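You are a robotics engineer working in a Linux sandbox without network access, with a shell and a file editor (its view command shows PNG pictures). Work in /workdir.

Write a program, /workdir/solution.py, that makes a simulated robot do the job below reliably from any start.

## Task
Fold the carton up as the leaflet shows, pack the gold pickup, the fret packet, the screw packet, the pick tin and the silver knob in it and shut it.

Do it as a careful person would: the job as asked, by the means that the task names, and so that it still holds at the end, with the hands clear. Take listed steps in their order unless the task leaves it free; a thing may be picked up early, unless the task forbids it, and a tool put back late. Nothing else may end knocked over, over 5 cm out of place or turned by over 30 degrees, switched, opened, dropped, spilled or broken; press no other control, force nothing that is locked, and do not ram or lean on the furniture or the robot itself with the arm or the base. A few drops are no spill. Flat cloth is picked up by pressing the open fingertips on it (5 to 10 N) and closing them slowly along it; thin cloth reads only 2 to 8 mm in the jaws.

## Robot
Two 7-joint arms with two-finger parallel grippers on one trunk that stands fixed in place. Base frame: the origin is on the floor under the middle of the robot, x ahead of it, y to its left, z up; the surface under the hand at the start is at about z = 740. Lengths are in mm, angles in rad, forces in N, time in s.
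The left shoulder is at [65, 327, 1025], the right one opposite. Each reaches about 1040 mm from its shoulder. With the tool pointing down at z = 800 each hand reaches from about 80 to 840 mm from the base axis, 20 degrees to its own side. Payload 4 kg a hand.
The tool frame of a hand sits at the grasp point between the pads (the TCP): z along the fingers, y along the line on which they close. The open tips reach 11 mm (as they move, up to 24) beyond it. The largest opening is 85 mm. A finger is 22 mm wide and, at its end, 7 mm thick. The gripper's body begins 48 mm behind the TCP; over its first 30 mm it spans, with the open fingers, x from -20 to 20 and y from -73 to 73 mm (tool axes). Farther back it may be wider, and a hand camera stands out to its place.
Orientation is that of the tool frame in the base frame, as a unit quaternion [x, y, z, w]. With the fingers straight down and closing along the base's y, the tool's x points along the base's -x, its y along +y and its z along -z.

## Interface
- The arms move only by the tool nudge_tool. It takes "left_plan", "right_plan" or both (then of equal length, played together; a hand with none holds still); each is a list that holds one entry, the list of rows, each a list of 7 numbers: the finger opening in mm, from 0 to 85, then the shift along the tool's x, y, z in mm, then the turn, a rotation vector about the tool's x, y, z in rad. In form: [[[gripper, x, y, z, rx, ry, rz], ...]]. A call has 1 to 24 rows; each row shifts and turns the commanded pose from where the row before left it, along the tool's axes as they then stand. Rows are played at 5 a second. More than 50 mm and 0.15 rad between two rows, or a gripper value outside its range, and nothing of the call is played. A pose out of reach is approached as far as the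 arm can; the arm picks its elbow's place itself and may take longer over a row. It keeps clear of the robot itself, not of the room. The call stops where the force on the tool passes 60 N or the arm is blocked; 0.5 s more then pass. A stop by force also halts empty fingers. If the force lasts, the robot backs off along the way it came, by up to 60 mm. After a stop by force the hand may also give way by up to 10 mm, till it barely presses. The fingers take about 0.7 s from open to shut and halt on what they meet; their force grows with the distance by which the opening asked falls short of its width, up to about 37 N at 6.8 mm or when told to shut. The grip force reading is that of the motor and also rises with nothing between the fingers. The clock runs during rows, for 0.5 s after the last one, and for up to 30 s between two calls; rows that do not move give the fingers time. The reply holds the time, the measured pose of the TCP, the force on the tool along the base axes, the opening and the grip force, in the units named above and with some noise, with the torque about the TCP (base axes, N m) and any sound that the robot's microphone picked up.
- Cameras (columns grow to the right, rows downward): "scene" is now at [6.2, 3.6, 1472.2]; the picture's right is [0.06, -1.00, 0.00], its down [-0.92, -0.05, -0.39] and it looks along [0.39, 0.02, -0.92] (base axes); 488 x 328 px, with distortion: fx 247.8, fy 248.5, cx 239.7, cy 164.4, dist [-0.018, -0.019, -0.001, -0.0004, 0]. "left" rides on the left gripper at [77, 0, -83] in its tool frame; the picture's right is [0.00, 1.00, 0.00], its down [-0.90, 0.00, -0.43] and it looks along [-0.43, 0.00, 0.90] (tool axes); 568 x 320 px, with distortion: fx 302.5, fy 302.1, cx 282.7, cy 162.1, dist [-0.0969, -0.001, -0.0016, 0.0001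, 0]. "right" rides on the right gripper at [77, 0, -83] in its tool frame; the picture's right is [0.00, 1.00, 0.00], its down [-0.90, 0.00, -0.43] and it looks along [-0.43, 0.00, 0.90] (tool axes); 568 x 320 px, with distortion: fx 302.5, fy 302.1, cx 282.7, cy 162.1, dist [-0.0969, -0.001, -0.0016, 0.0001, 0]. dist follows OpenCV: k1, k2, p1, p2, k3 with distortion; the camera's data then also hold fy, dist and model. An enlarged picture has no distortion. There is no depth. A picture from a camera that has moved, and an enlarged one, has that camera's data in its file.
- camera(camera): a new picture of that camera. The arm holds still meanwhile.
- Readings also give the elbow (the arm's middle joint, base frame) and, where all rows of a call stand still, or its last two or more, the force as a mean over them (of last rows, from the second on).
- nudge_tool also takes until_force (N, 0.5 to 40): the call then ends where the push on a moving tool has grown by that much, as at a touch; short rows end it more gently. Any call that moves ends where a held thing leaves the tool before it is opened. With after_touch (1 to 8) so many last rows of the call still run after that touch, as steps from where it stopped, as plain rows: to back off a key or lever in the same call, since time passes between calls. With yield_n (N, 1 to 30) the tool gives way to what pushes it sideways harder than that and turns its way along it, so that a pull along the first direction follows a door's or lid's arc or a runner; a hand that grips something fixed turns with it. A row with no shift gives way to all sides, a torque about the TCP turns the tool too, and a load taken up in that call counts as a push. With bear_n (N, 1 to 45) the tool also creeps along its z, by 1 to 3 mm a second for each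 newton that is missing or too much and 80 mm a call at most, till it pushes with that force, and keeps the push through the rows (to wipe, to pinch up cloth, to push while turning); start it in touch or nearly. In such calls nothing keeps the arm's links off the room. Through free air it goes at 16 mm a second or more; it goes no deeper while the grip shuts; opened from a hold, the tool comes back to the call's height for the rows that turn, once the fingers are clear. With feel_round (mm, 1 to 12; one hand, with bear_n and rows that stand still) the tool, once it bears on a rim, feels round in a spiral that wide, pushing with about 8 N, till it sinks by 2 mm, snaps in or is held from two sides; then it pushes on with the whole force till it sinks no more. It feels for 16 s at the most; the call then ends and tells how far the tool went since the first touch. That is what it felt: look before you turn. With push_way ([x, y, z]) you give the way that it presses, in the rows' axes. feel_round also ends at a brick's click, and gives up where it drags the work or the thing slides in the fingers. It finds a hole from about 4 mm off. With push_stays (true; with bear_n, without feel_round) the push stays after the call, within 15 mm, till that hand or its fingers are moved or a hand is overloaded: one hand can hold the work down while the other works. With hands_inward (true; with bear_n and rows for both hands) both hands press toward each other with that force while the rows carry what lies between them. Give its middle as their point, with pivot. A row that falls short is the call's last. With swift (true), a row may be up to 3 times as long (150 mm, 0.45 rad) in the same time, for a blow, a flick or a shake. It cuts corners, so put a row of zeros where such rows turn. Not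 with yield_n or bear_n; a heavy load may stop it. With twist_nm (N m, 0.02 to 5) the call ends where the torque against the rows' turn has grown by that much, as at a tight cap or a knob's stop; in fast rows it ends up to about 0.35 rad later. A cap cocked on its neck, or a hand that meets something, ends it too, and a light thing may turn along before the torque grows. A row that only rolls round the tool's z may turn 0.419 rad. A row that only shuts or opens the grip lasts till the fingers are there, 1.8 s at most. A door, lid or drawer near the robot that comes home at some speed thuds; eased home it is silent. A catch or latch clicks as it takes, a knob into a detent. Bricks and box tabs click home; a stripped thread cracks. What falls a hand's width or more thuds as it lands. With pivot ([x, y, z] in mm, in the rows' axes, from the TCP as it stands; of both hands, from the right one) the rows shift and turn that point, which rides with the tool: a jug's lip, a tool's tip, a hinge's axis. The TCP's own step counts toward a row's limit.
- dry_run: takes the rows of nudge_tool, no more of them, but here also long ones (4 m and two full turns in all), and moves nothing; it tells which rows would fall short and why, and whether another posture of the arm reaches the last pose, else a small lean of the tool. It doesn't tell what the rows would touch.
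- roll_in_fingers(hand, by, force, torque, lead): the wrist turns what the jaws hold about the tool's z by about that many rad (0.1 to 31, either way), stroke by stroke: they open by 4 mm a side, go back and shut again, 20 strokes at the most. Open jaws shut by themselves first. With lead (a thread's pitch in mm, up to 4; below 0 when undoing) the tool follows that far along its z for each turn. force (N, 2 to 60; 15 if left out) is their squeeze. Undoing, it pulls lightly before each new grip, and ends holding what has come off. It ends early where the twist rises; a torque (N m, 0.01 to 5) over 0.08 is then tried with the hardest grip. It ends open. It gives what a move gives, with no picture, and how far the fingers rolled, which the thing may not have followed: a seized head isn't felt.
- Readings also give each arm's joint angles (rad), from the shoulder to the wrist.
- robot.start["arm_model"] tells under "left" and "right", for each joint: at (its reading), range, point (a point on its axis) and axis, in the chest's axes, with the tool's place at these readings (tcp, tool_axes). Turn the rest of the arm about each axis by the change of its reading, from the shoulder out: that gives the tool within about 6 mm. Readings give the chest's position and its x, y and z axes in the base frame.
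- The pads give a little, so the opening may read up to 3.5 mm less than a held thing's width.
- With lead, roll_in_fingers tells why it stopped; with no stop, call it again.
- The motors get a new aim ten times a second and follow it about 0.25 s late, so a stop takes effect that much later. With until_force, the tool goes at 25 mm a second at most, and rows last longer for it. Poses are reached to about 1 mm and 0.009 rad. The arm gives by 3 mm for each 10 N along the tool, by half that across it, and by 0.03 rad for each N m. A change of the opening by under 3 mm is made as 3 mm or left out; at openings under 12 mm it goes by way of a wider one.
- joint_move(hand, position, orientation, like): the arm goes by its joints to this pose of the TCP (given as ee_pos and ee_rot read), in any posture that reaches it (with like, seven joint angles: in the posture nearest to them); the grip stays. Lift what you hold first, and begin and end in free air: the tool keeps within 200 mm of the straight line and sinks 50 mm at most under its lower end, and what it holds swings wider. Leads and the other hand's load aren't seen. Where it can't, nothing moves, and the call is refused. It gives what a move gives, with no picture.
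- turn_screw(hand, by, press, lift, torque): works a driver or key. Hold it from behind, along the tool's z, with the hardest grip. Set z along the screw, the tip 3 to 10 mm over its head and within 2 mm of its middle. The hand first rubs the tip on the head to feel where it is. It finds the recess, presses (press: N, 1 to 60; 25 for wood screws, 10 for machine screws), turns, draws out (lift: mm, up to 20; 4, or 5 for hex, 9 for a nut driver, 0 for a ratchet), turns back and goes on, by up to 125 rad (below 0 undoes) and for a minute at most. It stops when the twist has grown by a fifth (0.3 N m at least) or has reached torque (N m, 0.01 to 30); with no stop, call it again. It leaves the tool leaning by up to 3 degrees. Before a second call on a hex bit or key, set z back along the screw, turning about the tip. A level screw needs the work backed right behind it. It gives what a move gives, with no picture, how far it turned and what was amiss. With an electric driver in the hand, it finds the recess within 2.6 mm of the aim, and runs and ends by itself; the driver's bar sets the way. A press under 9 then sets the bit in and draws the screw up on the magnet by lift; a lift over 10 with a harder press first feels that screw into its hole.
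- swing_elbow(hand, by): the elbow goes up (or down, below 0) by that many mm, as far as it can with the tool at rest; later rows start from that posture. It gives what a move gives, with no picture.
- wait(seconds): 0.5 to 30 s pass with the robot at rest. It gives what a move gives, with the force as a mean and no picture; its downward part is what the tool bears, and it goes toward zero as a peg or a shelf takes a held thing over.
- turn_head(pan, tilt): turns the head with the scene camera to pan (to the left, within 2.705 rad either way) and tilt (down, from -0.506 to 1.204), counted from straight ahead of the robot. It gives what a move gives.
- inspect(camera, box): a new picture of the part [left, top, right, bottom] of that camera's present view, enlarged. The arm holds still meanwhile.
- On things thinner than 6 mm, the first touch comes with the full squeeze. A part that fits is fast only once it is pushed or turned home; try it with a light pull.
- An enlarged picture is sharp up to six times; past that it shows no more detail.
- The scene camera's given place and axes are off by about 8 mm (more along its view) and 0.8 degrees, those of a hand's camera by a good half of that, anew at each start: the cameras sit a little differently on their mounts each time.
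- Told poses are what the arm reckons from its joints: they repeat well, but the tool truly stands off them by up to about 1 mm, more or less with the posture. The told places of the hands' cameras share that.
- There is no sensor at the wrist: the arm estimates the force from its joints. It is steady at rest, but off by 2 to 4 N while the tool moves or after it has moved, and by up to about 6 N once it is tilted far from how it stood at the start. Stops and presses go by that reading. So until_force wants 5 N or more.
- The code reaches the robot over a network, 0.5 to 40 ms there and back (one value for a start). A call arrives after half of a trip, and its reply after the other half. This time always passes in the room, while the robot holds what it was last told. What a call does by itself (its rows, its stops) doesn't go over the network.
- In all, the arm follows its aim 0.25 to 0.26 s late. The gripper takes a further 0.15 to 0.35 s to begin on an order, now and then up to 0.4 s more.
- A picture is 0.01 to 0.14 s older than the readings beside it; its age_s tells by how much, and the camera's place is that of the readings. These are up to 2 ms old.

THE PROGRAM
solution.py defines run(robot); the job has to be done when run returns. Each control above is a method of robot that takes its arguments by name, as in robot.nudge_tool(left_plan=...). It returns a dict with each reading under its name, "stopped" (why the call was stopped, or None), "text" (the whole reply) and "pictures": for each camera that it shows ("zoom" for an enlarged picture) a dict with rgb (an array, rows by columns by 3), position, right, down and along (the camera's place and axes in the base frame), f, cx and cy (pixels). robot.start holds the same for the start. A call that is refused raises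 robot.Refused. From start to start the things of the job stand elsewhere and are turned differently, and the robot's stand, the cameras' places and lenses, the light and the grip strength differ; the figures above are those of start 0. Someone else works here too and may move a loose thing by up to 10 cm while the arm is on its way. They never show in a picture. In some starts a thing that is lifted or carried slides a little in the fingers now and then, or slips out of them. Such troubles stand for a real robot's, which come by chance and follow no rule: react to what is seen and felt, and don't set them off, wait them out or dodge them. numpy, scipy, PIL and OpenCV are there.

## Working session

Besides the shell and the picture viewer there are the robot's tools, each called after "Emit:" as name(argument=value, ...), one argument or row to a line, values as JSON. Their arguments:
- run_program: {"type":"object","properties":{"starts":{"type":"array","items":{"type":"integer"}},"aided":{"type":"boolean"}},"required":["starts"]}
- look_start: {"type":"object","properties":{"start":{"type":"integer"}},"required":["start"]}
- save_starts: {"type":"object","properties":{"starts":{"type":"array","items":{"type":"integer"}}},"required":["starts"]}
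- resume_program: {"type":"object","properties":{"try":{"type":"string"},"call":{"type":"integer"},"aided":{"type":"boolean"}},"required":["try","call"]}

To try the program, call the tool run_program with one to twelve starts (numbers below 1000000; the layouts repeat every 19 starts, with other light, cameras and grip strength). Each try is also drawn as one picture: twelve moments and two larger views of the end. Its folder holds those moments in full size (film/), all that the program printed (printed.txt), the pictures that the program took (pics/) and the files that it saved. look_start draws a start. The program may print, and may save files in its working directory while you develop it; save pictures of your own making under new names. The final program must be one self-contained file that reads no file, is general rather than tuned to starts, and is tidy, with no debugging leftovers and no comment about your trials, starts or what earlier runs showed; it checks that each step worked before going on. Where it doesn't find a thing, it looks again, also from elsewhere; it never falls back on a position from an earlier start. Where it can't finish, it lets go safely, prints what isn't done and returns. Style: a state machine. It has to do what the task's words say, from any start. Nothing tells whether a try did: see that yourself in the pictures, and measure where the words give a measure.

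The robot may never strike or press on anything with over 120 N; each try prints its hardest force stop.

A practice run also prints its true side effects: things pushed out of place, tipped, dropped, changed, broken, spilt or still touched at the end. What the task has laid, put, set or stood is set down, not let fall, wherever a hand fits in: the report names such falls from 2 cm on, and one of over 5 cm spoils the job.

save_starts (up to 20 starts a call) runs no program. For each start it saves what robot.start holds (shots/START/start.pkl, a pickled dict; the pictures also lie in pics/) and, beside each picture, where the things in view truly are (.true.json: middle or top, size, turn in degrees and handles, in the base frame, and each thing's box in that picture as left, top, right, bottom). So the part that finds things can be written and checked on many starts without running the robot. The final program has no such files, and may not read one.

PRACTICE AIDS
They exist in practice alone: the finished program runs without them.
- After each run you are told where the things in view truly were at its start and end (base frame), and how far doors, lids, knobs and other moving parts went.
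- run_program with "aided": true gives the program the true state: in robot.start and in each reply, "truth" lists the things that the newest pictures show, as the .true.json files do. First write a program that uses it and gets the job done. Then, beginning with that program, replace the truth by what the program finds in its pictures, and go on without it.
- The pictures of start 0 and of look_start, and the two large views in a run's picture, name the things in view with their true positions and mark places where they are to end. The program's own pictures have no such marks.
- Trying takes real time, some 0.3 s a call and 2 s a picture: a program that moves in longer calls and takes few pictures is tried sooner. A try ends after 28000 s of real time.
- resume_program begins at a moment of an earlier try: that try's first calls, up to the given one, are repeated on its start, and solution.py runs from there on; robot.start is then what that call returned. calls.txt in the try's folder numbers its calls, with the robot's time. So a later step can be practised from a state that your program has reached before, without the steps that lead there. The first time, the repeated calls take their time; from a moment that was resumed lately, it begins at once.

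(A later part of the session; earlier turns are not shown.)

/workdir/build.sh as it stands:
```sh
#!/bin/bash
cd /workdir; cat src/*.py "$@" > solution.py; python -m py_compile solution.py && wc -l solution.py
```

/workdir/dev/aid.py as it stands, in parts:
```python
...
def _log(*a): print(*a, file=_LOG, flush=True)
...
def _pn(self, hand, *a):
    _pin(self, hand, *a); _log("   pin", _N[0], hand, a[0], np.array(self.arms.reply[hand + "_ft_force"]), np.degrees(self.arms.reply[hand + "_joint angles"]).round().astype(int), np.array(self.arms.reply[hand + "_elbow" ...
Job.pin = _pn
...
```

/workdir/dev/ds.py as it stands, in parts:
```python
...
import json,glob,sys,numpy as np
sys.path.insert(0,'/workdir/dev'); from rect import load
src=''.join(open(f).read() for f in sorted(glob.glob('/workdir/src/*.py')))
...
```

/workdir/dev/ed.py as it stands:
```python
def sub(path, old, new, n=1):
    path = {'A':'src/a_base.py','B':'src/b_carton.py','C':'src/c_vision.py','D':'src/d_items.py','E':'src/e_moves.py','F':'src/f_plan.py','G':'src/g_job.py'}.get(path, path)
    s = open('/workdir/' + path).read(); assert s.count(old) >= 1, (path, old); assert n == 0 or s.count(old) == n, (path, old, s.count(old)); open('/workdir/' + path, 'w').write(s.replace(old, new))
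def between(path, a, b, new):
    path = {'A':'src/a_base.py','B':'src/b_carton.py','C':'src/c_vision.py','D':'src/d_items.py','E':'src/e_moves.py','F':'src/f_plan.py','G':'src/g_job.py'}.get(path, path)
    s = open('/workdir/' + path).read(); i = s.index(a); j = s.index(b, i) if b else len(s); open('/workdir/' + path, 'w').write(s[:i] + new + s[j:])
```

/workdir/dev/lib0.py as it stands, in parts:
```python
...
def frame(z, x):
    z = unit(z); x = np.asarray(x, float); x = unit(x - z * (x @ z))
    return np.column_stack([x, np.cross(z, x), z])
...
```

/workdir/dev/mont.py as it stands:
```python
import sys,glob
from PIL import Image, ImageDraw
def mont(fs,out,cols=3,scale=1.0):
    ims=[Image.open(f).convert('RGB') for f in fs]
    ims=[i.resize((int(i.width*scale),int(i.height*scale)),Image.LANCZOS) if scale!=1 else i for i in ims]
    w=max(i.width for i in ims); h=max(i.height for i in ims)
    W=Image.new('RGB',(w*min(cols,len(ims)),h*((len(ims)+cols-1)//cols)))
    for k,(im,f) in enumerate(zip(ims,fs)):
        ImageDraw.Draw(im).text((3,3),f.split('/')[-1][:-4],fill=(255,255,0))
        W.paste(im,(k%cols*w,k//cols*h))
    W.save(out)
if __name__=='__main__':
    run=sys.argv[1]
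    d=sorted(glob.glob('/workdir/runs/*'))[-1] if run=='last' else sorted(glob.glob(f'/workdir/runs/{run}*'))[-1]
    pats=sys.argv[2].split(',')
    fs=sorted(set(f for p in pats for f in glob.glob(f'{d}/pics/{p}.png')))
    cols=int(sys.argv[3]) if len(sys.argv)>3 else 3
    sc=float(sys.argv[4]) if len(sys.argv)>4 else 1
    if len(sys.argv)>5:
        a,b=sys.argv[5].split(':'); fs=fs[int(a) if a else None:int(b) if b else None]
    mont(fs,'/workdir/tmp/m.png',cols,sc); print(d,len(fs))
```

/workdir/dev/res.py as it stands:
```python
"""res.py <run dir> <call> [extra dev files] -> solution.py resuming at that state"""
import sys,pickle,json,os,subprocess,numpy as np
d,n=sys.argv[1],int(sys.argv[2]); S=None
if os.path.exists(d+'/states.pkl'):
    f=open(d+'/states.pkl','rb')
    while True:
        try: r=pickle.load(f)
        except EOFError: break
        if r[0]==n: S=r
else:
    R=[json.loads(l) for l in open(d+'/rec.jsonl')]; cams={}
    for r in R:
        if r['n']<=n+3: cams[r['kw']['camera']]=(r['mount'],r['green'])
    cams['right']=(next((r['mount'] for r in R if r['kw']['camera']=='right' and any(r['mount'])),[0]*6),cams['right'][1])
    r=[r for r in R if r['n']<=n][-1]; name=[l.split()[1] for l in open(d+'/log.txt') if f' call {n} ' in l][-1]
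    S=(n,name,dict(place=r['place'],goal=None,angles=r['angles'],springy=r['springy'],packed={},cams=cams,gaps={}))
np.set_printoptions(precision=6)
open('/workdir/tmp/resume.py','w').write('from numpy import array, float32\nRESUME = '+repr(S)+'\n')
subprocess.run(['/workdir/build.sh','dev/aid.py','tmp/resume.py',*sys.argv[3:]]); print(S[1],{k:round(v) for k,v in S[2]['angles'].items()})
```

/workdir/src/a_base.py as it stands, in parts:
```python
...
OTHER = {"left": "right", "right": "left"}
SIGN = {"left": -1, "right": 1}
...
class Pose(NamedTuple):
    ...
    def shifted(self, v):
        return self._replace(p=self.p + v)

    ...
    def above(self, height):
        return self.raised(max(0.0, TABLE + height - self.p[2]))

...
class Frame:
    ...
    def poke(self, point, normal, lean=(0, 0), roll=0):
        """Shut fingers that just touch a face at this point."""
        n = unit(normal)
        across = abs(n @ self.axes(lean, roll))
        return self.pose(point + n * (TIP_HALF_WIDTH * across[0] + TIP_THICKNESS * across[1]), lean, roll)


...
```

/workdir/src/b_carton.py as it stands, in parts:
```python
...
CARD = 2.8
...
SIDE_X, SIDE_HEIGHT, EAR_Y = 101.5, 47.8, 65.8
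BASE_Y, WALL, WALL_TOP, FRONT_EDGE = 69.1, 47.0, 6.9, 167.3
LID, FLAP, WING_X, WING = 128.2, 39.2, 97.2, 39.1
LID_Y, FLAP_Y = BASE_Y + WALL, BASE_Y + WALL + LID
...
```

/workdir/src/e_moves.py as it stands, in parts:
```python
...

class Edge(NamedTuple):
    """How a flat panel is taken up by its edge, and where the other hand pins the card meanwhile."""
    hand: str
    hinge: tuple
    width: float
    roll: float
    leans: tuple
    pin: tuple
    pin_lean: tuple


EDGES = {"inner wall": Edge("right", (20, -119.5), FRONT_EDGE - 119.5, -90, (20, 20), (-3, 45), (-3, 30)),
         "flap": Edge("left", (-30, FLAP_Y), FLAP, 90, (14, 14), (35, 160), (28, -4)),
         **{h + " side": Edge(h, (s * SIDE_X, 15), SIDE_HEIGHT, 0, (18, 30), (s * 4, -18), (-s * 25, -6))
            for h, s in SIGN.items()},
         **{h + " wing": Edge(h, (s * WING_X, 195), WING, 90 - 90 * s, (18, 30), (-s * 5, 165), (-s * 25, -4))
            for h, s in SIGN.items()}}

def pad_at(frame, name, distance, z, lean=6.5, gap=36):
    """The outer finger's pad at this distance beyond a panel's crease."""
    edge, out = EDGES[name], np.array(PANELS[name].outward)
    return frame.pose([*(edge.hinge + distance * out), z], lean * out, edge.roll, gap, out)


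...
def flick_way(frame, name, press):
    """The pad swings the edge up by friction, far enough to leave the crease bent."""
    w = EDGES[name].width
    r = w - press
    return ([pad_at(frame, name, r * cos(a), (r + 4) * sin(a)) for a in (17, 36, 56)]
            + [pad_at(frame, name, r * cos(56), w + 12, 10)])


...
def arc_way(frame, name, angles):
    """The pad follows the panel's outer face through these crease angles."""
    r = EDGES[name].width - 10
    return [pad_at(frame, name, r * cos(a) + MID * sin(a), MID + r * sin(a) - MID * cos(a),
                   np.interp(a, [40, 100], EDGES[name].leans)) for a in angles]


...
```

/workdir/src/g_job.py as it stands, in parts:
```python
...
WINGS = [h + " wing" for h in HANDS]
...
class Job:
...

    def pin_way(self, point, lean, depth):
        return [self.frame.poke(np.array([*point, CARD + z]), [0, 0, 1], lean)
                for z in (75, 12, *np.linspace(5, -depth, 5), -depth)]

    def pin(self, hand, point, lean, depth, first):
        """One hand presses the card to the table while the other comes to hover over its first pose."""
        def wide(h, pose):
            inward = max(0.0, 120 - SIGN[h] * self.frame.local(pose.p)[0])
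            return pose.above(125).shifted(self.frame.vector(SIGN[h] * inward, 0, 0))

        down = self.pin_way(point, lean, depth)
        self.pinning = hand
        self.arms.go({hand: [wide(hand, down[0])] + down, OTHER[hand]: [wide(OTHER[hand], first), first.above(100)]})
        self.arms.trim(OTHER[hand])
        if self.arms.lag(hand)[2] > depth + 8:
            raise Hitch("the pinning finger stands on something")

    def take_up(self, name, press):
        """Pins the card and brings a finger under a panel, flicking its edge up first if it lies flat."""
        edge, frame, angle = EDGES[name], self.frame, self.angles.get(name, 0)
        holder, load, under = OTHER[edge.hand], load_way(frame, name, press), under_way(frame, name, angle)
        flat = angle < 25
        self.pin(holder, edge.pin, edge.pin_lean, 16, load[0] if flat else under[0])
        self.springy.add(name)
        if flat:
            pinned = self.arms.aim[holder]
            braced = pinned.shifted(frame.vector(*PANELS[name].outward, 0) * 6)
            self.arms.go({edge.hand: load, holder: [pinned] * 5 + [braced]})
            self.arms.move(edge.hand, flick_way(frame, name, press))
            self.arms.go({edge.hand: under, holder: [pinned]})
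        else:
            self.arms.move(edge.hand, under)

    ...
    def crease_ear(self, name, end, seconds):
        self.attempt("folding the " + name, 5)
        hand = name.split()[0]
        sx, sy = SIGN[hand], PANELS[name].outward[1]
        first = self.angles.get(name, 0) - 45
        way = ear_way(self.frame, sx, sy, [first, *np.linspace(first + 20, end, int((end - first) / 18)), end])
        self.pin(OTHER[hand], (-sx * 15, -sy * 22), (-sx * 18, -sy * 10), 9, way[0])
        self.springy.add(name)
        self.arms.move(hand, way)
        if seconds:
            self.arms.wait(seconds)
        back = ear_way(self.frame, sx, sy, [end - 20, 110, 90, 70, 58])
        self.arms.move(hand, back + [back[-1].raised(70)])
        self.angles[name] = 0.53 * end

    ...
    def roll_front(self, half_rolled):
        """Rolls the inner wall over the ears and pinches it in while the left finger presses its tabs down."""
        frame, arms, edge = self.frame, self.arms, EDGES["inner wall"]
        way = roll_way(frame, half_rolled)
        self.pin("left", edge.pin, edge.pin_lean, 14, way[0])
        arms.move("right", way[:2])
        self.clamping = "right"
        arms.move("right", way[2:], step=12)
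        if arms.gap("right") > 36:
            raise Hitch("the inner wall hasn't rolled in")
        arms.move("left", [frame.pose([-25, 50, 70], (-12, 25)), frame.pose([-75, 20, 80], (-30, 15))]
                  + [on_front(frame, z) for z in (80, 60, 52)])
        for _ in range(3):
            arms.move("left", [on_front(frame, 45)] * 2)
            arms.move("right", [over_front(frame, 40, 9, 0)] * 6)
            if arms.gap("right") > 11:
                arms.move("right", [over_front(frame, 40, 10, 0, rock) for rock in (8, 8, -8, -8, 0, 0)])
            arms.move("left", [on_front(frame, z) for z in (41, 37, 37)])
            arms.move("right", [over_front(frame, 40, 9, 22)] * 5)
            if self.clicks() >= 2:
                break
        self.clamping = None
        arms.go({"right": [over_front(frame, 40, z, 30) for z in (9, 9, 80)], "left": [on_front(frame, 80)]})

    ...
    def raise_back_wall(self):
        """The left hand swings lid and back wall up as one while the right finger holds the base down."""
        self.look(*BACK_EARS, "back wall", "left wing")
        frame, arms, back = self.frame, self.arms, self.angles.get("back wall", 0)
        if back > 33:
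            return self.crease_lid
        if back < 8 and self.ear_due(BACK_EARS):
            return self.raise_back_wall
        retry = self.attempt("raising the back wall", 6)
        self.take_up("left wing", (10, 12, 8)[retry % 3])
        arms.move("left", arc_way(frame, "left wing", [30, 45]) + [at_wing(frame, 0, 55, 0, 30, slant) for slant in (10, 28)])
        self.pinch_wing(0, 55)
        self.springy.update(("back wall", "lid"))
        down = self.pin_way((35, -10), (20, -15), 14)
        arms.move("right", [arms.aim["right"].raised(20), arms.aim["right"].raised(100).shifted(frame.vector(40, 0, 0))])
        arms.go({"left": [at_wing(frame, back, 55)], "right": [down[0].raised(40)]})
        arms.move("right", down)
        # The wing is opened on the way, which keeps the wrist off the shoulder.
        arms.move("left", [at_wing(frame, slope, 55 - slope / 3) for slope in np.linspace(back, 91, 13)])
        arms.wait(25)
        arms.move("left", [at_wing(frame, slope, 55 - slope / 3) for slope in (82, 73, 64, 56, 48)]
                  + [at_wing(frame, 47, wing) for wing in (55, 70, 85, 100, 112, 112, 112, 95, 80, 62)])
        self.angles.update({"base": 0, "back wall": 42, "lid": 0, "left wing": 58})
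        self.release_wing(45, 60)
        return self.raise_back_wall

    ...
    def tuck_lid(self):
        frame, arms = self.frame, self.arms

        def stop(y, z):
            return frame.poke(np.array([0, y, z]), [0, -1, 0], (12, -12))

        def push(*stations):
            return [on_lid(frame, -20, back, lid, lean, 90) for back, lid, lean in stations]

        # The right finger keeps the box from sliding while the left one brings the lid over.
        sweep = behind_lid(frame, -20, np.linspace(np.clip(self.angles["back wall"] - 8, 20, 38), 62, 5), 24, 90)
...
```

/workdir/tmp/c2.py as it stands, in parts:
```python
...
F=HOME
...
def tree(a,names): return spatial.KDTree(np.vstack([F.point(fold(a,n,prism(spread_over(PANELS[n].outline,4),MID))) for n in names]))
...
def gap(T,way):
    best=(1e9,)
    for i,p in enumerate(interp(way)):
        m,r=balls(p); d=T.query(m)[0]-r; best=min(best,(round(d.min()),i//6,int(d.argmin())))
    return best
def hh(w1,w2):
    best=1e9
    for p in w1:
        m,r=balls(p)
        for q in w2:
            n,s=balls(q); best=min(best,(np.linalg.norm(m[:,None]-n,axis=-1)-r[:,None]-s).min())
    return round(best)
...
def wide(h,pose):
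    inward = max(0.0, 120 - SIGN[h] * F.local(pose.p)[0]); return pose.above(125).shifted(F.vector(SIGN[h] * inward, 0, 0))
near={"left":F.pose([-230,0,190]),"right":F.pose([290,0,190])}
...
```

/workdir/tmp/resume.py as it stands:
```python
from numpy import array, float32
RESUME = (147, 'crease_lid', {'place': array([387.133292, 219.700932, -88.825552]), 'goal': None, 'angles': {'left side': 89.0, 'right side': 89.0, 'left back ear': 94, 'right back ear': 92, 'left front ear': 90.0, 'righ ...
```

```bash
cd /workdir; grep -v "post\|items\|pick " runs/$(ls runs|tail -1)/log.txt | cut -c1-190; python dev/mont.py last '*zoom' 5 0.65 1:16
```

```text
== raise_back_wall call 148 t=320
   fit [387.1 219.6 -88.8] share 0.99 err [-0.9 -0.4  0.2] tilt 0 | FW=89 IW=94 LBE=96 LS=89 RBE=95 RS=89 WT=86
      LBE 96/96 
      RBE 94/95 
   pin 152 right (5, 165) [-5.3 -5.1 20.5] [ 37  61  -7  65 -19  36 156] [ 356. -109. 1226.]
== raise_back_wall call 166 t=390
   fit [390.4 220.6 -89.1] share 0.99 err [-0.6 -0.4 -0.1] tilt 0 | IW=94 LBE=96 LW=55 LS=89 RBE=94 RS=89 WT=86
      LBE 96/96 
      RBE 94/94 
      BW 48/46 L 0/-1 
      LW 62/55 
== crease_lid call 169 t=396
   fit [390.3 220.5 -89.2] share 0.98 err [-0.7 -0.5 -0.2] tilt 0 | IW=94 LBE=96 LW=55 LS=89 RBE=94 RS=89 WT=86
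      BW 48/46 L 0/-1 
      LW 62/55 
== crease_lid call 175 t=418
   rocked fit [391.4 219.1 -90.2] share 0.97 tilt 36.5 6s /37 err [-0.1  0.1 -1.5] -0.2 | FW=89 IW=94 LBE=96 LW=55 LS=89 RBE=94 RS=89 WT=86
      LW 54/55 
   pin 178 left (-5, 165) [-5.5  3.2 26.7] [-37  65 -59  99  43  39 148] [ 357.  568. 1205.]
== crease_lid call 184 t=456
   rocked fit [390.6 218.9 -90.2] share 0.98 tilt 38.0 5s /38 err [-0.8 -0.2 -0.1] -0.2 | FW=89 IW=94 LBE=96 LW=55 LS=89 RBE=94 RS=89 WT=86
      LW 54/55 
      RW 82/None 
   pin 188 right (5, 165) [-4.5 -4.9 17.5] [ 34  62 -14  65  -8  35 148] [ 372. -129. 1224.]
== crease_lid call 192 t=490
   rocked fit [390.8 219.1 -90.2] share 0.97 tilt 38.0 6s /38 err [-0.6  0.1 -0.1] -0.2 | FW=89 IW=94 LBE=96 LW=98 LS=89 RBE=94 RS=89 WT=86
      LW 98/98 
      RW 82/None 
   pin 196 right (35, 160) [-1.8  6.4 19.4] [ 30  59 -17  73 -10  28 152] [ 376. -156. 1241.]
== crease_lid call 201 t=517
   rocked fit [383.6 203.3 -87.4] share 0.98 tilt 39.5 5s /39 err [-2.7  0.   0.4] -0.4 | FW=89 IW=94 LBE=95 LW=98 LS=89 RBE=94 RS=89 WT=86
      LW 98/98 
      RW 86/None 
      F 0/None 
   pin 204 right (35, 160) [-4.7  2.9 19.7] [ 28  59 -18  75  -9  29 155] [ 380. -165. 1243.]
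== crease_lid call 209 t=540
   rocked fit [379.6 186.  -83.1] share 0.98 tilt 39.5 4s /39 err [-2.7 -1.1  0.4] -0.1 | FW=89 IW=94 LBE=95 LW=98 LS=89 RBE=94 RS=89 WT=86
      LW 98/98 
      RW 90/None 
      F 12/None 
   pin 212 right (35, 160) [-4.6  4.9 19.9] [ 25  61 -24  73  -2  31 155] [ 395. -183. 1234.]
== crease_lid call 217 t=563
   rocked fit [377.4 173.8 -80.8] share 0.97 tilt 39.5 4s /39 err [-2.  -0.7  0.4] 0.2 | BW=39 FW=89 IW=94 LBE=95 LW=98 LS=89 RBE=94 RS=89 WT=85
      LW 100/98 
      RW 92/None 
      F 48/None 
== stand_up call 219 t=567
   rocked fit [377.4 173.8 -80.8] share 0.96 tilt 39.5 8s /39 err [-2.  -0.6  0.4] 0.2 | BW=39 FW=89 IW=94 LBE=95 LW=98 LS=89 RBE=94 RS=89 WT=85
== stand_up call 226 t=590
   fit [380.8 173.6 -80.4] share 0.96 err [-0.2 -0.4  0.6] tilt 0 | LBE=95 LW=98 LS=89 F=44 RBE=94 RW=94 RS=89 WT=85
      BW 40/43 L 0/-1 
== pack call 228 t=595
   fit [380.7 173.7 -80.4] share 0.96 err [-0.3 -0.3  0.6] tilt 0 | 
   moved silver knob [494.0, -30.0, 750.0] -> [339.0, 219.0, 753.0] tilt 0
== pack call 245 t=625
   fit [380.6 173.7 -80.4] share 0.96 err [-0.4 -0.3  0.6] tilt 0 | LW=98 LS=89
== pack call 262 t=650
   fit [380.6 173.6 -80.4] share 0.96 err [-0.4 -0.4  0.6] tilt 0 | LW=98 LS=89
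   moved screw packet [368.0, -115.0, 750.0] -> [365.0, 114.0, 753.0] tilt 0
== pack call 279 t=678
   fit [380.6 173.8 -80.4] share 0.96 err [-0.4 -0.2  0.6] tilt 0 | LW=98 LS=89
   moved gold pickup [485.0, -200.0, 751.0] -> [389.0, 233.0, 754.0] tilt 0
== pack call 297 t=709
   fit [380.6 173.7 -80.4] share 0.96 err [-0.4 -0.3  0.6] tilt 0 | LW=98 LS=89
   moved fret packet [347.0, -183.0, 749.0] -> [389.0, 178.0, 752.0] tilt 0
== pack call 315 t=741
   fit [380.8 173.8 -80.4] share 0.96 err [-0.2 -0.2  0.6] tilt 0 | LW=98 LS=89
== check_packing call 321 t=746
== shut call 324 t=753
   fit [380.9 173.6 -80.4] share 0.96 err [-0.1 -0.4  0.6] tilt 0 | LBE=95 LW=98 LS=89 F=44 RBE=94 RW=94 RS=89 WT=85
      BW 40/43 L 0/-1 
   STOP 337 tuck_lid:1799 < shut:1763 < _main:1958 stopped in row 4 (left hand): the held thing left the tool; the commanded pose is now the measured one
== shut call 341 t=796
   fit [378.5 174.  -80.5] share 0.98 err [-0.5 -0.   0.5] tilt 0 | BW=87 LBE=89 LW=98 LS=89 L=92 RBE=90 RW=94 RS=89 WT=85
      BW 89/87 L 90/92 
   peek 344 end BW=87 LBE=89 LW=98 LS=89 L=92 RBE=90 RW=94 RS=89 WT=85 [379.0, 174.0, 741.0] -81.0
/workdir/runs/074_start125 15
```

View /workdir/tmp/m.png

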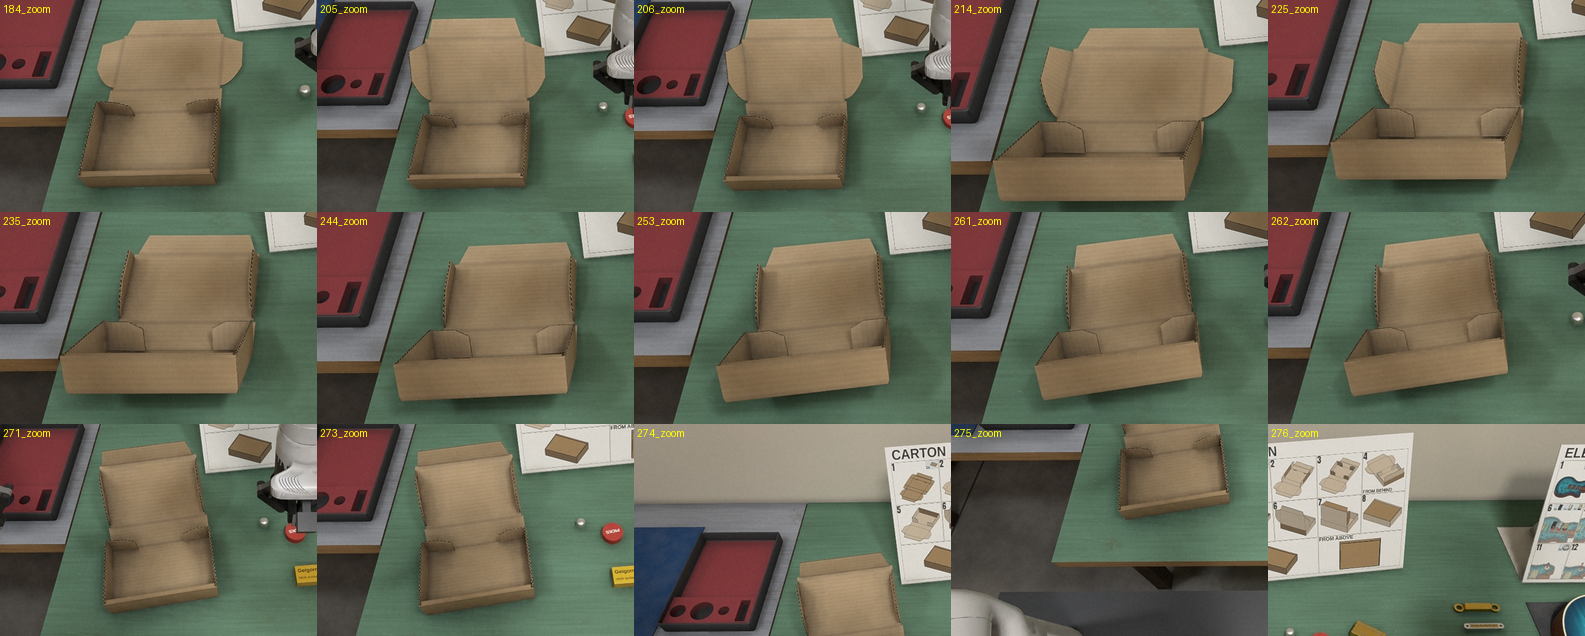

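```bash
cd /workdir; for d in runs/06[0-6]*; do [ -f $d/log.txt ] && { echo -n "$d: "; awk '/== crease_lid/{c=1} /== raise_lid/{c=0} c&&/fit/{printf "%s %s %s ", $2,$3,$4} c&&/pin/{printf "<%s %s%s> ", $3,$4,$5} END{print ""}' $d/log.txt | cut -c1-260; }; done | head -40
```

```text
runs/061_start123: [399.6 169.6 -88.5] [400.7 170.9 -89.1] [401.5 169. -89. [398.5 163.4 -86.5] 
runs/061_start124: [399. 175.6 -89.3] [400.4 178.2 -89.8] [401.3 176.7 -89.6] [399.4 172.1 -87.2] 
runs/061_start125: [382.9 216.6 -89.4] [383.4 216.9 -89.8] [383.5 216.1 -89.7] [378.8 210.3 -87.3] 
runs/061_start126: [392.9 172.1 -91.8] [394.2 173.5 -92. [394.6 172.5 -91.9] [391.6 168.2 -89.8] 
runs/061_start129: [396.5 184.7 -91.1] [397.3 185.5 -91.5] [397.9 184.5 -91.5] [396. 181.5 -89.9] 
runs/061_start130: [400.9 173.7 -88.6] [402. 177.2 -89.2] [402.7 175.9 -89.1] [402.4 173.4 -87. 
runs/061_start131: [400.5 224.2 -89. [402.3 225.7 -89.4] [402.4 224.6 -89.2] [403. 222.9 -87.6] 
runs/061_start142: [391.1 170.5 -89. [392.7 172.4 -89.4] [393.2 171.1 -89.4] [392. 168.3 -87.9] 
runs/062_start123: 
runs/063_start123: 
runs/064_start125: [387.2 219.8 -88.8] <right (5,165)> [387.9 221.3 -89.2] <left (-5,165)> [388.4 220. -89. <right (30,150)> [384.1 214.9 -86.9] 
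runs/064_start129: [397.6 183. -91.4] <right (5,165)> [399.4 184.7 -91.7] <left (-5,165)> [399.9 183.3 -91.5] <right (30,150)> [397.2 178.7 -89.3] 
runs/064_start144: [391.8 227.6 -89. <right (5,165)> [394. 229.7 -89.5] <left (-5,165)> [394.2 228.3 -89.3] <right (30,150)> [390.6 222.9 -86.8] 
runs/064_start152: [392.3 192.4 -87.1] <right (5,165)> [393.8 194.7 -87.8] <left (-5,165)> [394.2 193.8 -87.6] <right (30,150)> [393.5 190.9 -85.8] 
runs/064_start154: [385.2 183.5 -88.5] <right (5,165)> [386.4 184.2 -89.1] <left (-5,165)> [386.7 182.4 -88.9] <right (30,150)> [385.1 179.4 -87.2] 
runs/064_start157: [391.7 217. -88.7] <right (5,165)> [392.5 217.8 -89.2] <left (-5,165)> [393.2 216.8 -89. <right (30,150)> [390.5 211.9 -86.8] 
runs/064_start161: [398.6 170.3 -88.3] <right (5,165)> [399.5 171.2 -88.7] <left (-5,165)> [399.7 170.3 -88.6] <right (30,150)> [398. 166.5 -86.7] 
runs/064_start163: [390. 220.4 -92. <right (5,165)> [390.7 220.6 -92.6] <left (-5,165)> [391.7 219.3 -92.5] <right (30,150)> [389.9 216.6 -90.5] 
runs/064_start167: 
runs/065_start167: 
runs/066_start167: 
```

```bash
cd /workdir; cat > tmp/c3.py <<'E'
exec(open('tmp/c2.py').read().split("for t in (32,46)")[0])
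a={**A,"base":44,"back wall":44}; T=tree(a,box); W=tree({**a,"left wing":100,"right wing":100},WINGS)
name="flap"
for fx in (-10,):
  EDGES[name]=EDGES[name]._replace(hinge=(fx,FLAP_Y))
  work=flick_way(F,name,10)+arc_way(F,name,[80,100])
  for px,py in ((0,140),(0,150),(10,140),(10,150)):
    for lx in (8,14,20):
      out=[]
      for roll in (-30,-45,-60,-90,-120):
        down=[F.poke(np.array([px,py,CARD+z]),[0,0,1],(lx,-20),roll) for z in (75,12,0)]
        up=down[-1].above(215)
        pin=[near["right"],wide("right",down[0])]+down+[up,up.shifted([70,0,20]),near["right"]]
        out.append((roll,gap(T,pin)[0],gap(W,pin)[0],hh(down[-1:],work)))
      print(fx,px,py,lx,out)
E
python tmp/c3.py
```

```text
-10 0 140 8 [(-30, -2, 58, 27), (-45, 2, 60, 14), (-60, 8, 60, 4), (-90, 21, 61, 5), (-120, 30, 59, 28)]
-10 0 140 14 [(-30, -4, 50, 23), (-45, 0, 59, 11), (-60, 8, 59, 4), (-90, 20, 61, 11), (-120, 27, 51, 23)]
-10 0 140 20 [(-30, -8, 42, 21), (-45, -3, 53, 11), (-60, 7, 60, 6), (-90, 20, 61, 18), (-120, 17, 42, 20)]
-10 0 150 8 [(-30, 4, 52, 19), (-45, 8, 57, 6), (-60, 14, 57, -4), (-90, 28, 57, -2), (-120, 37, 58, 20)]
-10 0 150 14 [(-30, 2, 44, 14), (-45, 6, 53, 3), (-60, 13, 56, -4), (-90, 27, 58, 4), (-120, 32, 50, 14)]
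-10 0 150 20 [(-30, 0, 36, 12), (-45, 1, 46, 2), (-60, 9, 57, -2), (-90, 27, 58, 12), (-120, 22, 41, 11)]
-10 10 140 8 [(-30, -2, 54, 24), (-45, 2, 57, 12), (-60, 8, 59, 4), (-90, 21, 60, 10), (-120, 30, 53, 22)]
-10 10 140 14 [(-30, -4, 47, 21), (-45, 0, 52, 11), (-60, 8, 56, 6), (-90, 20, 58, 18), (-120, 20, 45, 19)]
-10 10 140 20 [(-30, -8, 40, 21), (-45, -3, 47, 13), (-60, 7, 51, 10), (-90, 16, 53, 25), (-120, 11, 37, 19)]
-10 10 150 8 [(-30, 4, 48, 15), (-45, 8, 54, 3), (-60, 14, 56, -3), (-90, 28, 57, 5), (-120, 36, 52, 14)]
-10 10 150 14 [(-30, 2, 40, 12), (-45, 6, 49, 2), (-60, 12, 52, -1), (-90, 25, 55, 12), (-120, 26, 44, 10)]
-10 10 150 20 [(-30, 0, 33, 12), (-45, 1, 42, 5), (-60, 8, 48, 3), (-90, 22, 50, 21), (-120, 18, 36, 10)]
```

```bash
cd /workdir; python - <<'E'
import sys; sys.path.insert(0,'/workdir/dev')
from ed import *
sub('E', '''    pin: tuple
    pin_lean: tuple
''', '''    pin: Pin
''')
sub('E', '''class Edge(NamedTuple):''', '''class Pin(NamedTuple):
    """Where and how shut fingers hold the card down. They lean away from the push that they have to bear."""
    point: tuple
    lean: tuple
    roll: float = 0.0

    def way(self, frame, depth):
        return [frame.poke(np.array([*self.point, CARD + z]), [0, 0, 1], self.lean, self.roll)
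                for z in (75, 12, *np.linspace(5, -depth, 5), -depth)]


class Edge(NamedTuple):''')
between('E', 'EDGES = {', 'def pad_at(', '''EDGES = {"inner wall": Edge("right", (20, -119.5), FRONT_EDGE - 119.5, -90, (20, 20), Pin((-3, 45), (-3, 30))),
         "flap": Edge("left", (-30, FLAP_Y), FLAP, 90, (14, 14), Pin((-24, 140), (6, -22), -120)),
         **{h + " side": Edge(h, (s * SIDE_X, 15), SIDE_HEIGHT, 0, (18, 30), Pin((s * 4, -18), (-s * 25, -6)))
            for h, s in SIGN.items()},
         **{h + " wing": Edge(h, (s * WING_X, 195), WING, 90 - 90 * s, (18, 30), Pin((-s * 5, 175), (-s * 25, -6)))
            for h, s in SIGN.items()}}


''')
between('G', '    def pin_way(self', '    def pin(self', '')
sub('G', 'def pin(self, hand, point, lean, depth, first):', 'def pin(self, hand, pin, depth, first):')
sub('G', 'down = self.pin_way(point, lean, depth)', 'down = pin.way(self.frame, depth)')
sub('G', 'self.pin(holder, edge.pin, edge.pin_lean, 16,', 'self.pin(holder, edge.pin, 16,')
sub('G', 'self.pin(OTHER[hand], (-sx * 15, -sy * 22), (-sx * 18, -sy * 10), 9, way[0])', 'self.pin(OTHER[hand], Pin((-sx * 15, -sy * 22), (-sx * 18, -sy * 10)), 9, way[0])')
sub('G', '''        frame, arms, edge = self.frame, self.arms, EDGES["inner wall"]
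''', '''        frame, arms = self.frame, self.arms
''')
sub('G', 'self.pin("left", edge.pin, edge.pin_lean, 14, way[0])', 'self.pin("left", EDGES["inner wall"].pin, 14, way[0])')
sub('G', 'down = self.pin_way((35, -10), (20, -15), 14)', 'down = Pin((35, -10), (20, -15)).way(frame, 14)')
sub('dev/aid.py', '_log("   pin", _N[0], hand, a[0],', '_log("   pin", _N[0], hand, a[0].point,')
E
grep -n "self.pin(" src/g_job.py; grep -h "^      RW\|^      LW" runs/06[0-6]*/log.txt | sort | uniq -c | sort -k2 | head -50; sed -n 1,60p dev/t10.py | head -5; ls dev/*.py -t | head -12
```

```text
232:        self.pin(holder, edge.pin, 16, load[0] if flat else under[0])
262:        self.pin(OTHER[hand], Pin((-sx * 15, -sy * 22), (-sx * 18, -sy * 10)), 9, way[0])
492:        self.pin("left", EDGES["inner wall"].pin, 14, way[0])
      3       LW 100/100 
      4       LW 100/98 
      7       LW 100/99 
      1       LW 100/None 
      2       LW 102/None 
      3       LW 96/95 
      2       LW 96/96 
      1       LW 98/96 
     12       LW 98/97 
      6       LW 98/98 
      7       LW 98/None 
      2       RW 82/None 
      9       RW 84/None 
      7       RW 86/None 
      6       RW 88/None 
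      2       RW 90/None 
      1       RW 92/None 
      2       RW 96/None 
      3       RW 98/None 
"""collect item pictures (mosaics and hand pictures) with truth"""
from ds import *
import pickle
D=[]
for run in sys.argv[1:]:
dev/aid.py
dev/x7.py
dev/t12.py
dev/lagl.py
dev/ed.py
dev/t11.py
dev/t10.py
dev/t8.py
dev/t9.py
dev/t7.py
dev/ds.py
dev/x6.py
```

```bash
cd /workdir; cat > tmp/x.py <<'E'
STOP_AT = ("stand_up",)
E
python dev/res.py runs/074_start125 192 tmp/x.py
```

```text
1964 solution.py
crease_lid {'left side': 89, 'right side': 89, 'left back ear': 96, 'right back ear': 94, 'left front ear': 90, 'right front ear': 90, 'front wall': 90, 'wall top': 80, 'inner wall': 100, 'base': 38, 'back wall': 38, 'lid': 0, 'left wing': 91, 'right wing': 82}
```

Emit:
resume_program(
  try="074_start125",
  call=192,
  aided=true,
)

```text
start 125: the program ran to its end; ended at 528 s after 14 calls; force stops 0; side effects: none; picture: runs/075_start125/film.png
truly, at the start (base frame, mm): carton middle [431.0, 157.0, 741.0], turned -57.0 degrees; gold pickup middle [485.0, -200.0, 751.0], turned 147.0 degrees; carton inside top [433.0, 158.0, 743.0], turned -57.0 degrees; fret packet middle [347.0, -183.0, 749.0], turned -162.0 degrees; screw packet middle [368.0, -115.0, 750.0], turned -85.0 degrees; pick tin middle [469.0, -96.0, 748.0], turned 103.0 degrees; silver knob middle [494.0, -30.0, 750.0], turned -160.0 degrees; carton lid middle [583.0, 255.0, 741.0], turned to -0.0 degrees (shut 90.0, open 0.0); carton back wall middle [509.0, 207.0, 741.0], turned to -0.0 degrees (shut 90.0, open 0.0); carton left lid wing middle [523.0, 353.0, 741.0], turned to 0.0 degrees (shut 90.0, open 0.0); carton left back ear middle [441.0, 312.0,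 741.0], turned to 0.0 degrees (shut 90.0, open 0.0); carton lid flap middle [653.0, 300.0, 741.0], turned to 0.0 degrees (shut 90.0, open 0.0); thumbwheel post middle [440.0, -394.0, 760.0], turned -90.0 degrees; carton right lid wing middle [647.0, 160.0, 741.0], turned to 0.0 degrees (shut 90.0, open 0.0); carton right back ear middle [576.0, 102.0, 741.0], turned to 0.0 degrees (shut 90.0, open 0.0); amber volume knob middle [370.0, -375.0, 748.0], turned -90.0 degrees
truly, at the end (base frame, mm): carton middle [406.0, 219.0, 784.0], turned -90.0 degrees; gold pickup middle [485.0, -200.0, 751.0], turned 147.0 degrees; carton inside top [408.0, 219.0, 785.0], turned -90.0 degrees; fret packet middle [347.0, -183.0, 749.0], turned -162.0 degrees; screw packet middle [368.0, -115.0, 750.0], turned -85.0 degrees; pick tin middle [469.0, -96.0, 748.0], turned 103.0 degrees; silver knob middle [494.0, -30.0, 750.0], turned -160.0 degrees; carton left side middle [421.0, 321.0, 803.0], turned to 89.1 degrees (shut 90.0, open 0.0); carton right side middle [421.0, 117.0, 803.0], turned to 89.0 degrees (shut 90.0, open 0.0); carton right front ear middle [369.0, 147.0, 844.0], turned to 89.6 degrees (shut 90.0, open 0.0); carton wall top middle [384.0, 219.0, 863.0], turned to 85.5 degrees (shut 90.0, open 0.0); carton front wall middle [366.0, 219.0, 846.0], turned to 89.4 degrees (shut 90.0, open 0.0); carton inner wall middle [373.0, 219.0, 842.0], turned to 93.6 degrees (shut 90.0, open 0.0); carton left back ear middle [471.0, 295.0, 764.0], turned to 95.5 degrees (shut 90.0, open 0.0); carton right back ear middle [471.0, 144.0, 764.0], turned to 94.0 degrees (shut 90.0, open 0.0); carton left lid wing middle [575.0, 313.0, 759.0], turned to 98.1 degrees (shut 90.0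, open 0.0)
truly, parts that move: carton lid turns from 90 (shut) to 0 (open) degrees: -0 at the start, -3.9 to 0.1 on the way, 0.1 at the end; carton back wall turns from 90 (shut) to 0 (open) degrees: -0 at the start, -0.1 to 90.7 on the way, 38.4 at the end; carton left lid wing turns from 90 (shut) to 0 (open) degrees: 0 at the start, 0 to 163.7 on the way, 98.1 at the end; carton left back ear turns from 90 (shut) to 0 (open) degrees: 0 at the start, 0 to 96 on the way, 95.5 at the end; carton lid flap turns from 90 (shut) to 0 (open) degrees: 0 at the start, 0 to 96.2 on the way, 47.4 at the end; carton right lid wing turns from 90 (shut) to 0 (open) degrees: 0 at the start, 0 to 157.9 on the way, 94.4 at the end; carton right back ear turns from 90 (shut) to 0 (open) degrees: 0 at the start, 0 to 94.6 on the way, 94 at the end; carton left side turns from 90 (shut) to 0 (open) degrees: 89.2 at the start, 89.1 to 89.2 on the way, 89.1 at the end
71s FW=89 IW=94 LBE=96 LW=98 LS=89 RBE=94 RS=89 WT=86 {}
```

```bash
cd /workdir; grep -v "items\|pick " runs/$(ls runs|tail -1)/log.txt | cut -c1-190
```

```text
== crease_lid call 193 t=490
   trim 195 right [ -3.1   1.3 -10.9]
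   post 195 [-73  35 -80 109  37  69 160] [ 32  22  -8 100   4  59 137] 
   rocked fit [390.8 219.1 -90.2] share 0.98 tilt 38.0 6s /38 err [-0.5  0.1 -0.1] -0.2 | FW=89 IW=94 LBE=96 LW=98 LS=89 RBE=94 RS=89 WT=86
      LW 98/98 
      RW 82/None 
   pin 198 right (-24, 140) [-7.9 -7.5 24.4] [ 71  65  33  60 -19  43  12] [ 192.   30. 1198.]
== crease_lid call 203 t=519
   trim 204 right [-0.7  0.  -3.3]
   post 204 [-73  33 -78 109  35  68 162] [ 39  21   1  99   0  60 142] 
   rocked fit [390.4 218.9 -90.3] share 0.97 tilt 38.0 5s /38 err [-1.  -0.2 -0.1] -0.3 | FW=89 IW=94 LBE=96 LW=98 LS=89 RBE=94 RS=89 WT=86
      LW 98/98 
      RW 82/None 
      F 48/None 
== stand_up call 205 t=524
   peek 206 end FW=89 IW=94 LBE=96 LW=98 LS=89 RBE=94 RS=89 WT=86 [406.0, 219.0, 784.0] -90.0
```

```bash
cd /workdir; cp -r src bak/src4; ./build.sh dev/aid.py
```

```text
1961 solution.py
```

Emit:
run_program(
  starts=[228,230,233,239,243,229,231,232,234,235,236,237],
  aided=true,
)

```text
start 228: the program ran to its end; ended at 879 s after 377 calls; force stops 0; side effects: none; picture: runs/076_start228/film.png
truly, at the start (base frame, mm): carton middle [385.0, 260.0, 741.0], turned -110.0 degrees; gold pickup middle [607.0, -21.0, 751.0], turned 160.0 degrees; carton inside top [387.0, 259.0, 743.0], turned -110.0 degrees; fret packet middle [343.0, -54.0, 749.0], turned -101.0 degrees; screw packet middle [458.0, -96.0, 750.0], turned 148.0 degrees; pick tin middle [441.0, 31.0, 748.0], turned -151.0 degrees; silver knob middle [373.0, 57.0, 750.0], turned -70.0 degrees; carton left back ear middle [515.0, 345.0, 741.0], turned to 0.0 degrees (shut 90.0, open 0.0); carton left side middle [428.0, 377.0, 741.0], turned to 0.0 degrees (shut 90.0, open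 0.0); carton left lid wing middle [597.0, 304.0, 741.0], turned to 0.0 degrees (shut 90.0, open 0.0); amber volume knob middle [420.0, -225.0, 748.0], turned -90.0 degrees; thumbwheel post middle [490.0, -244.0, 760.0], turned -90.0 degrees; carton back wall middle [472.0, 228.0, 741.0], turned to -0.0 degrees (shut 90.0, open 0.0); carton left front ear middle [339.0, 410.0, 741.0], turned to -0.0 degrees (shut 90.0, open 0.0); carton right lid wing middle [517.0, 89.0, 741.0], turned to 0.0 degrees (shut 90.0, open 0.0); carton lid middle [554.0, 197.0, 741.0], turned to -0.0 degrees (shut 90.0, open 0.0)
truly, at the end (base frame, mm): carton middle [394.0, 195.0, 741.0], turned -88.0 degrees; gold pickup middle [407.0, 252.0, 754.0], turned -88.0 degrees; carton inside top [396.0, 195.0, 743.0], turned -88.0 degrees; pick tin middle [422.0, 140.0, 751.0], turned -134.0 degrees; silver knob middle [357.0, 245.0, 753.0], turned -44.0 degrees; carton left lid wing middle [395.0, 290.0, 771.0], turned to 97.3 degrees (shut 90.0, open 0.0); carton left side middle [391.0, 297.0, 765.0], turned to 89.4 degrees (shut 90.0, open 0.0); carton right lid wing middle [401.0, 100.0, 771.0], turned to 94.3 degrees (shut 90.0, open 0.0); carton left back ear middle [457.0, 272.0, 765.0], turned to 89.6 degrees (shut 90.0, open 0.0); carton right side middle [397.0, 93.0, 765.0], turned to 89.2 degrees (shut 90.0, open 0.0); carton left front ear middle [326.0, 265.0, 765.0], turned to 89.6 degrees (shut 90.0, open 0.0); amber volume knob middle [420.0, -225.0, 748.0], turned -90.0 degrees; carton right front ear middle [331.0, 120.0, 765.0], turned to 89.6 degrees (shut 90.0, open 0.0); carton right back ear middle [462.0, 122.0, 765.0], turned to 89.9 degrees (shut 90.0, open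 0.0); thumbwheel post middle [490.0, -244.0, 760.0], turned -90.0 degrees; carton lid middle [401.0, 195.0, 789.0], turned to 92.4 degrees (shut 90.0, open 0.0)
truly, parts that move: carton left back ear turns from 90 (shut) to 0 (open) degrees: 0 at the start, -27.3 to 161.2 on the way, 89.6 at the end; carton left side turns from 90 (shut) to 0 (open) degrees: 0 at the start, 0 to 145.9 on the way, 89.4 at the end; carton left lid wing turns from 90 (shut) to 0 (open) degrees: 0 at the start, 0 to 163.5 on the way, 97.3 at the end; carton back wall turns from 90 (shut) to 0 (open) degrees: -0 at the start, -0.1 to 90.7 on the way, 87.3 at the end; carton left front ear turns from 90 (shut) to 0 (open) degrees: -0 at the start, -27.3 to 144.8 on the way, 89.6 at the end; carton right lid wing turns from 90 (shut) to 0 (open) degrees: 0 at the start, 0 to 157.9 on the way, 94.3 at the end; carton lid turns from 90 (shut) to 0 (open) degrees: -0 at the start, -1.9 to 92.4 on the way, 92.4 at the end; carton inner wall turns from 90 (shut) to 0 (open) degrees: -0 at the start, -0 to 108.2 on the way, 89.8 at the end
pack: stopped in row 14 (right hand): the held thing left the tool
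1477s LBE=90 LFE=90 LW=97 LS=89 RBE=90 RFE=90 RW=94 RS=89 {'calibrating the cameras': 1, 'taking the pick tin': 1, 'taking the silver knob': 1, 'rocking the carton': 1, 'taking the gold pickup': 1}

start 230: the program ran to its end; ended at 371 s after 169 calls; force stops 0; side effects: spares front is still touched; spares inner is still touched; picture: runs/076_start230/film.png
truly, at the start (base frame, mm): carton middle [455.0, 233.0, 741.0], turned -109.0 degrees; gold pickup middle [430.0, -17.0, 751.0], turned 126.0 degrees; carton inside top [457.0, 232.0, 743.0], turned -109.0 degrees; fret packet middle [524.0, -112.0, 749.0], turned 138.0 degrees; screw packet middle [408.0, -131.0, 750.0], turned -11.0 degrees; pick tin middle [524.0, -31.0, 748.0], turned -155.0 degrees; silver knob middle [319.0, -71.0, 750.0], turned 30.0 degrees; carton left side middle [496.0, 351.0, 741.0], turned to 0.0 degrees (shut 90.0, open 0.0); carton left back ear middle [583.0, 321.0, 741.0], turned to 0.0 degrees (shut 90.0, open 0.0); carton left front ear middle [406.0, 382.0, 741.0], turned to -0.0 degrees (shut 90.0, open 0.0); carton back wall middle [543.0, 203.0, 741.0], turned to -0.0 degrees (shut 90.0, open 0.0); carton left lid wing middle [666.0, 282.0, 741.0], turned to 0.0 degrees (shut 90.0, open 0.0); carton front wall middle [368.0, 263.0, 741.0], turned to -0.0 degrees (shut 90.0, open 0.0); carton wall top middle [342.0, 272.0, 741.0], turned to -0.0 degrees (shut 90.0, open 0.0); carton lid middle [626.0, 174.0, 741.0], turned to -0.0 degrees (shut 90.0, open 0.0); thumbwheel post middle [440.0, -294.0, 760.0], turned -90.0 degrees
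truly, at the end (base frame, mm): carton middle [306.0, -389.0, 995.0], turned -29.0 degrees; gold pickup middle [532.0, -220.0, 751.0], turned 126.0 degrees; carton inside top [307.0, -387.0, 996.0], turned -29.0 degrees; fret packet middle [524.0, -112.0, 749.0], turned 138.0 degrees; screw packet middle [408.0, -131.0, 750.0], turned -11.0 degrees; pick tin middle [524.0, -31.0, 748.0], turned -155.0 degrees; silver knob middle [319.0, -71.0, 750.0], turned 30.0 degrees; carton wall top middle [262.0, -425.0, 1054.0], turned to 81.4 degrees (shut 90.0, open 0.0); carton front wall middle [264.0, -436.0, 1033.0], turned to 88.6 degrees (shut 90.0, open 0.0); carton inner wall middle [271.0, -425.0, 1032.0], turned to 84.8 degrees (shut 90.0, open 0.0); carton right side middle [386.0, -427.0, 1051.0], turned to 89.1 degrees (shut 90.0, open 0.0); carton left front ear middle [207.0, -400.0, 1008.0], turned to 89.5 degrees (shut 90.0, open 0.0); carton right back ear middle [399.0, -364.0, 1027.0], turned to 95.0 degrees (shut 90.0, open 0.0); carton left side middle [219.0, -334.0, 982.0], turned to 89.3 degrees (shut 90.0, open 0.0); carton back wall middle [357.0, -315.0, 972.0], turned to -1.2 degrees (shut 90.0, open 0.0); carton left back ear middle [275.0, -295.0, 976.0], turned to 95.4 degrees (shut 90.0, open 0.0)
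truly, parts that move: carton left side turns from 90 (shut) to 0 (open) degrees: 0 at the start, 0 to 146.5 on the way, 89.3 at the end; carton left back ear turns from 90 (shut) to 0 (open) degrees: 0 at the start, -27.9 to 163.3 on the way, 95.4 at the end; carton left front ear turns from 90 (shut) to 0 (open) degrees: -0 at the start, -27.9 to 144.6 on the way, 89.5 at the end; carton back wall turns from 90 (shut) to 0 (open) degrees: -0 at the start, -1.2 to 0.3 on the way, -1.2 at the end; carton left lid wing turns from 90 (shut) to 0 (open) degrees: 0 at the start, 0 to 0.1 on the way, 0.1 at the end; carton front wall turns from 90 (shut) to 0 (open) degrees: -0 at the start, -0.1 to 89.5 on the way, 88.6 at the end; carton wall top turns from 90 (shut) to 0 (open) degrees: -0 at the start, -0 to 97.4 on the way, 81.4 at the end; carton lid turns from 90 (shut) to 0 (open) degrees: -0 at the start, -0.2 to -0 on the way, -0.1 at the end
Gave up: the carton can't be found. Not done: lock_front, place_box, raise_back_wall, crease_lid, stand_up, pack, check_packing, shut.
712s FW=89 IW=85 LFE=90 LS=89 RBE=95 RFE=90 RS=89 WT=81 {'calibrating the cameras': 1}

start 233: the program ran to its end; ended at 891 s after 362 calls; force stops 0; side effects: none; picture: runs/076_start233/film.png
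truly, at the start (base frame, mm): carton middle [376.0, 245.0, 741.0], turned -118.0 degrees; gold pickup middle [333.0, 66.0, 751.0], turned -108.0 degrees; carton inside top [378.0, 244.0, 743.0], turned -118.0 degrees; fret packet middle [429.0, 9.0, 749.0], turned 30.0 degrees; screw packet middle [511.0, -142.0, 750.0], turned -62.0 degrees; pick tin middle [386.0, -67.0, 748.0], turned 120.0 degrees; silver knob middle [494.0, -22.0, 750.0], turned 71.0 degrees; carton left back ear middle [516.0, 313.0, 741.0], turned to 0.0 degrees (shut 90.0, open 0.0); carton left side middle [435.0, 356.0, 741.0], turned to 0.0 degrees (shut 90.0, open 0.0); thumbwheel post middle [440.0, -294.0, 760.0], turned -90.0 degrees; carton left lid wing middle [592.0, 261.0, 741.0], turned to 0.0 degrees (shut 90.0, open 0.0); thumbwheel post middle [440.0, -338.0, 760.0], turned -90.0 degrees; carton left front ear middle [350.0, 400.0, 741.0], turned to -0.0 degrees (shut 90.0, open 0.0); amber volume knob middle [370.0, -275.0, 748.0], turned -90.0 degrees; carton back wall middle [459.0, 202.0, 741.0], turned to -0.0 degrees (shut 90.0, open 0.0); saddle bridge middle [510.0, -360.0, 746.0], turned 0.0 degrees
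truly, at the end (base frame, mm): carton middle [398.0, 212.0, 741.0], turned -89.0 degrees; carton inside top [400.0, 212.0, 743.0], turned -89.0 degrees; fret packet middle [411.0, 215.0, 752.0], turned -179.0 degrees; silver knob middle [365.0, 263.0, 753.0], turned 86.0 degrees; carton left lid wing middle [400.0, 306.0, 771.0], turned to 99.9 degrees (shut 90.0, open 0.0); carton left side middle [397.0, 313.0, 765.0], turned to 89.1 degrees (shut 90.0, open 0.0); carton left back ear middle [461.0, 288.0, 765.0], turned to 93.7 degrees (shut 90.0, open 0.0); carton left front ear middle [331.0, 283.0, 765.0], turned to 89.6 degrees (shut 90.0, open 0.0); carton right side middle [400.0, 110.0, 765.0], turned to 89.1 degrees (shut 90.0, open 0.0); carton right lid wing middle [403.0, 116.0, 771.0], turned to 94.5 degrees (shut 90.0, open 0.0); carton lid middle [405.0, 212.0, 789.0], turned to 91.9 degrees (shut 90.0, open 0.0); carton right back ear middle [463.0, 137.0, 765.0], turned to 94.2 degrees (shut 90.0, open 0.0); carton right front ear middle [334.0, 138.0, 765.0], turned to 89.6 degrees (shut 90.0, open 0.0); amber volume knob middle [370.0, -275.0, 748.0], turned -90.0 degrees; carton wall top middle [332.0, 211.0, 789.0], turned to 87.4 degrees (shut 90.0, open 0.0); thumbwheel post middle [440.0, -294.0, 760.0], turned -90.0 degrees
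truly, parts that move: carton left back ear turns from 90 (shut) to 0 (open) degrees: 0 at the start, -26.5 to 161.4 on the way, 93.7 at the end; carton left side turns from 90 (shut) to 0 (open) degrees: 0 at the start, 0 to 145.6 on the way, 89.1 at the end; carton left lid wing turns from 90 (shut) to 0 (open) degrees: 0 at the start, 0 to 167.4 on the way, 99.9 at the end; carton left front ear turns from 90 (shut) to 0 (open) degrees: -0 at the start, -26.6 to 147 on the way, 89.6 at the end; carton back wall turns from 90 (shut) to 0 (open) degrees: -0 at the start, -0.1 to 90.7 on the way, 88.5 at the end; carton inner wall turns from 90 (shut) to 0 (open) degrees: -0 at the start, -0 to 108.3 on the way, 91.8 at the end; carton right side turns from 90 (shut) to 0 (open) degrees: 0 at the start, 0 to 143.4 on the way, 89.1 at the end; carton front wall turns from 90 (shut) to 0 (open) degrees: -0 at the start, -0.1 to 95.3 on the way, 89.4 at the end
place_blank: the gold pickup isn't in the jaws
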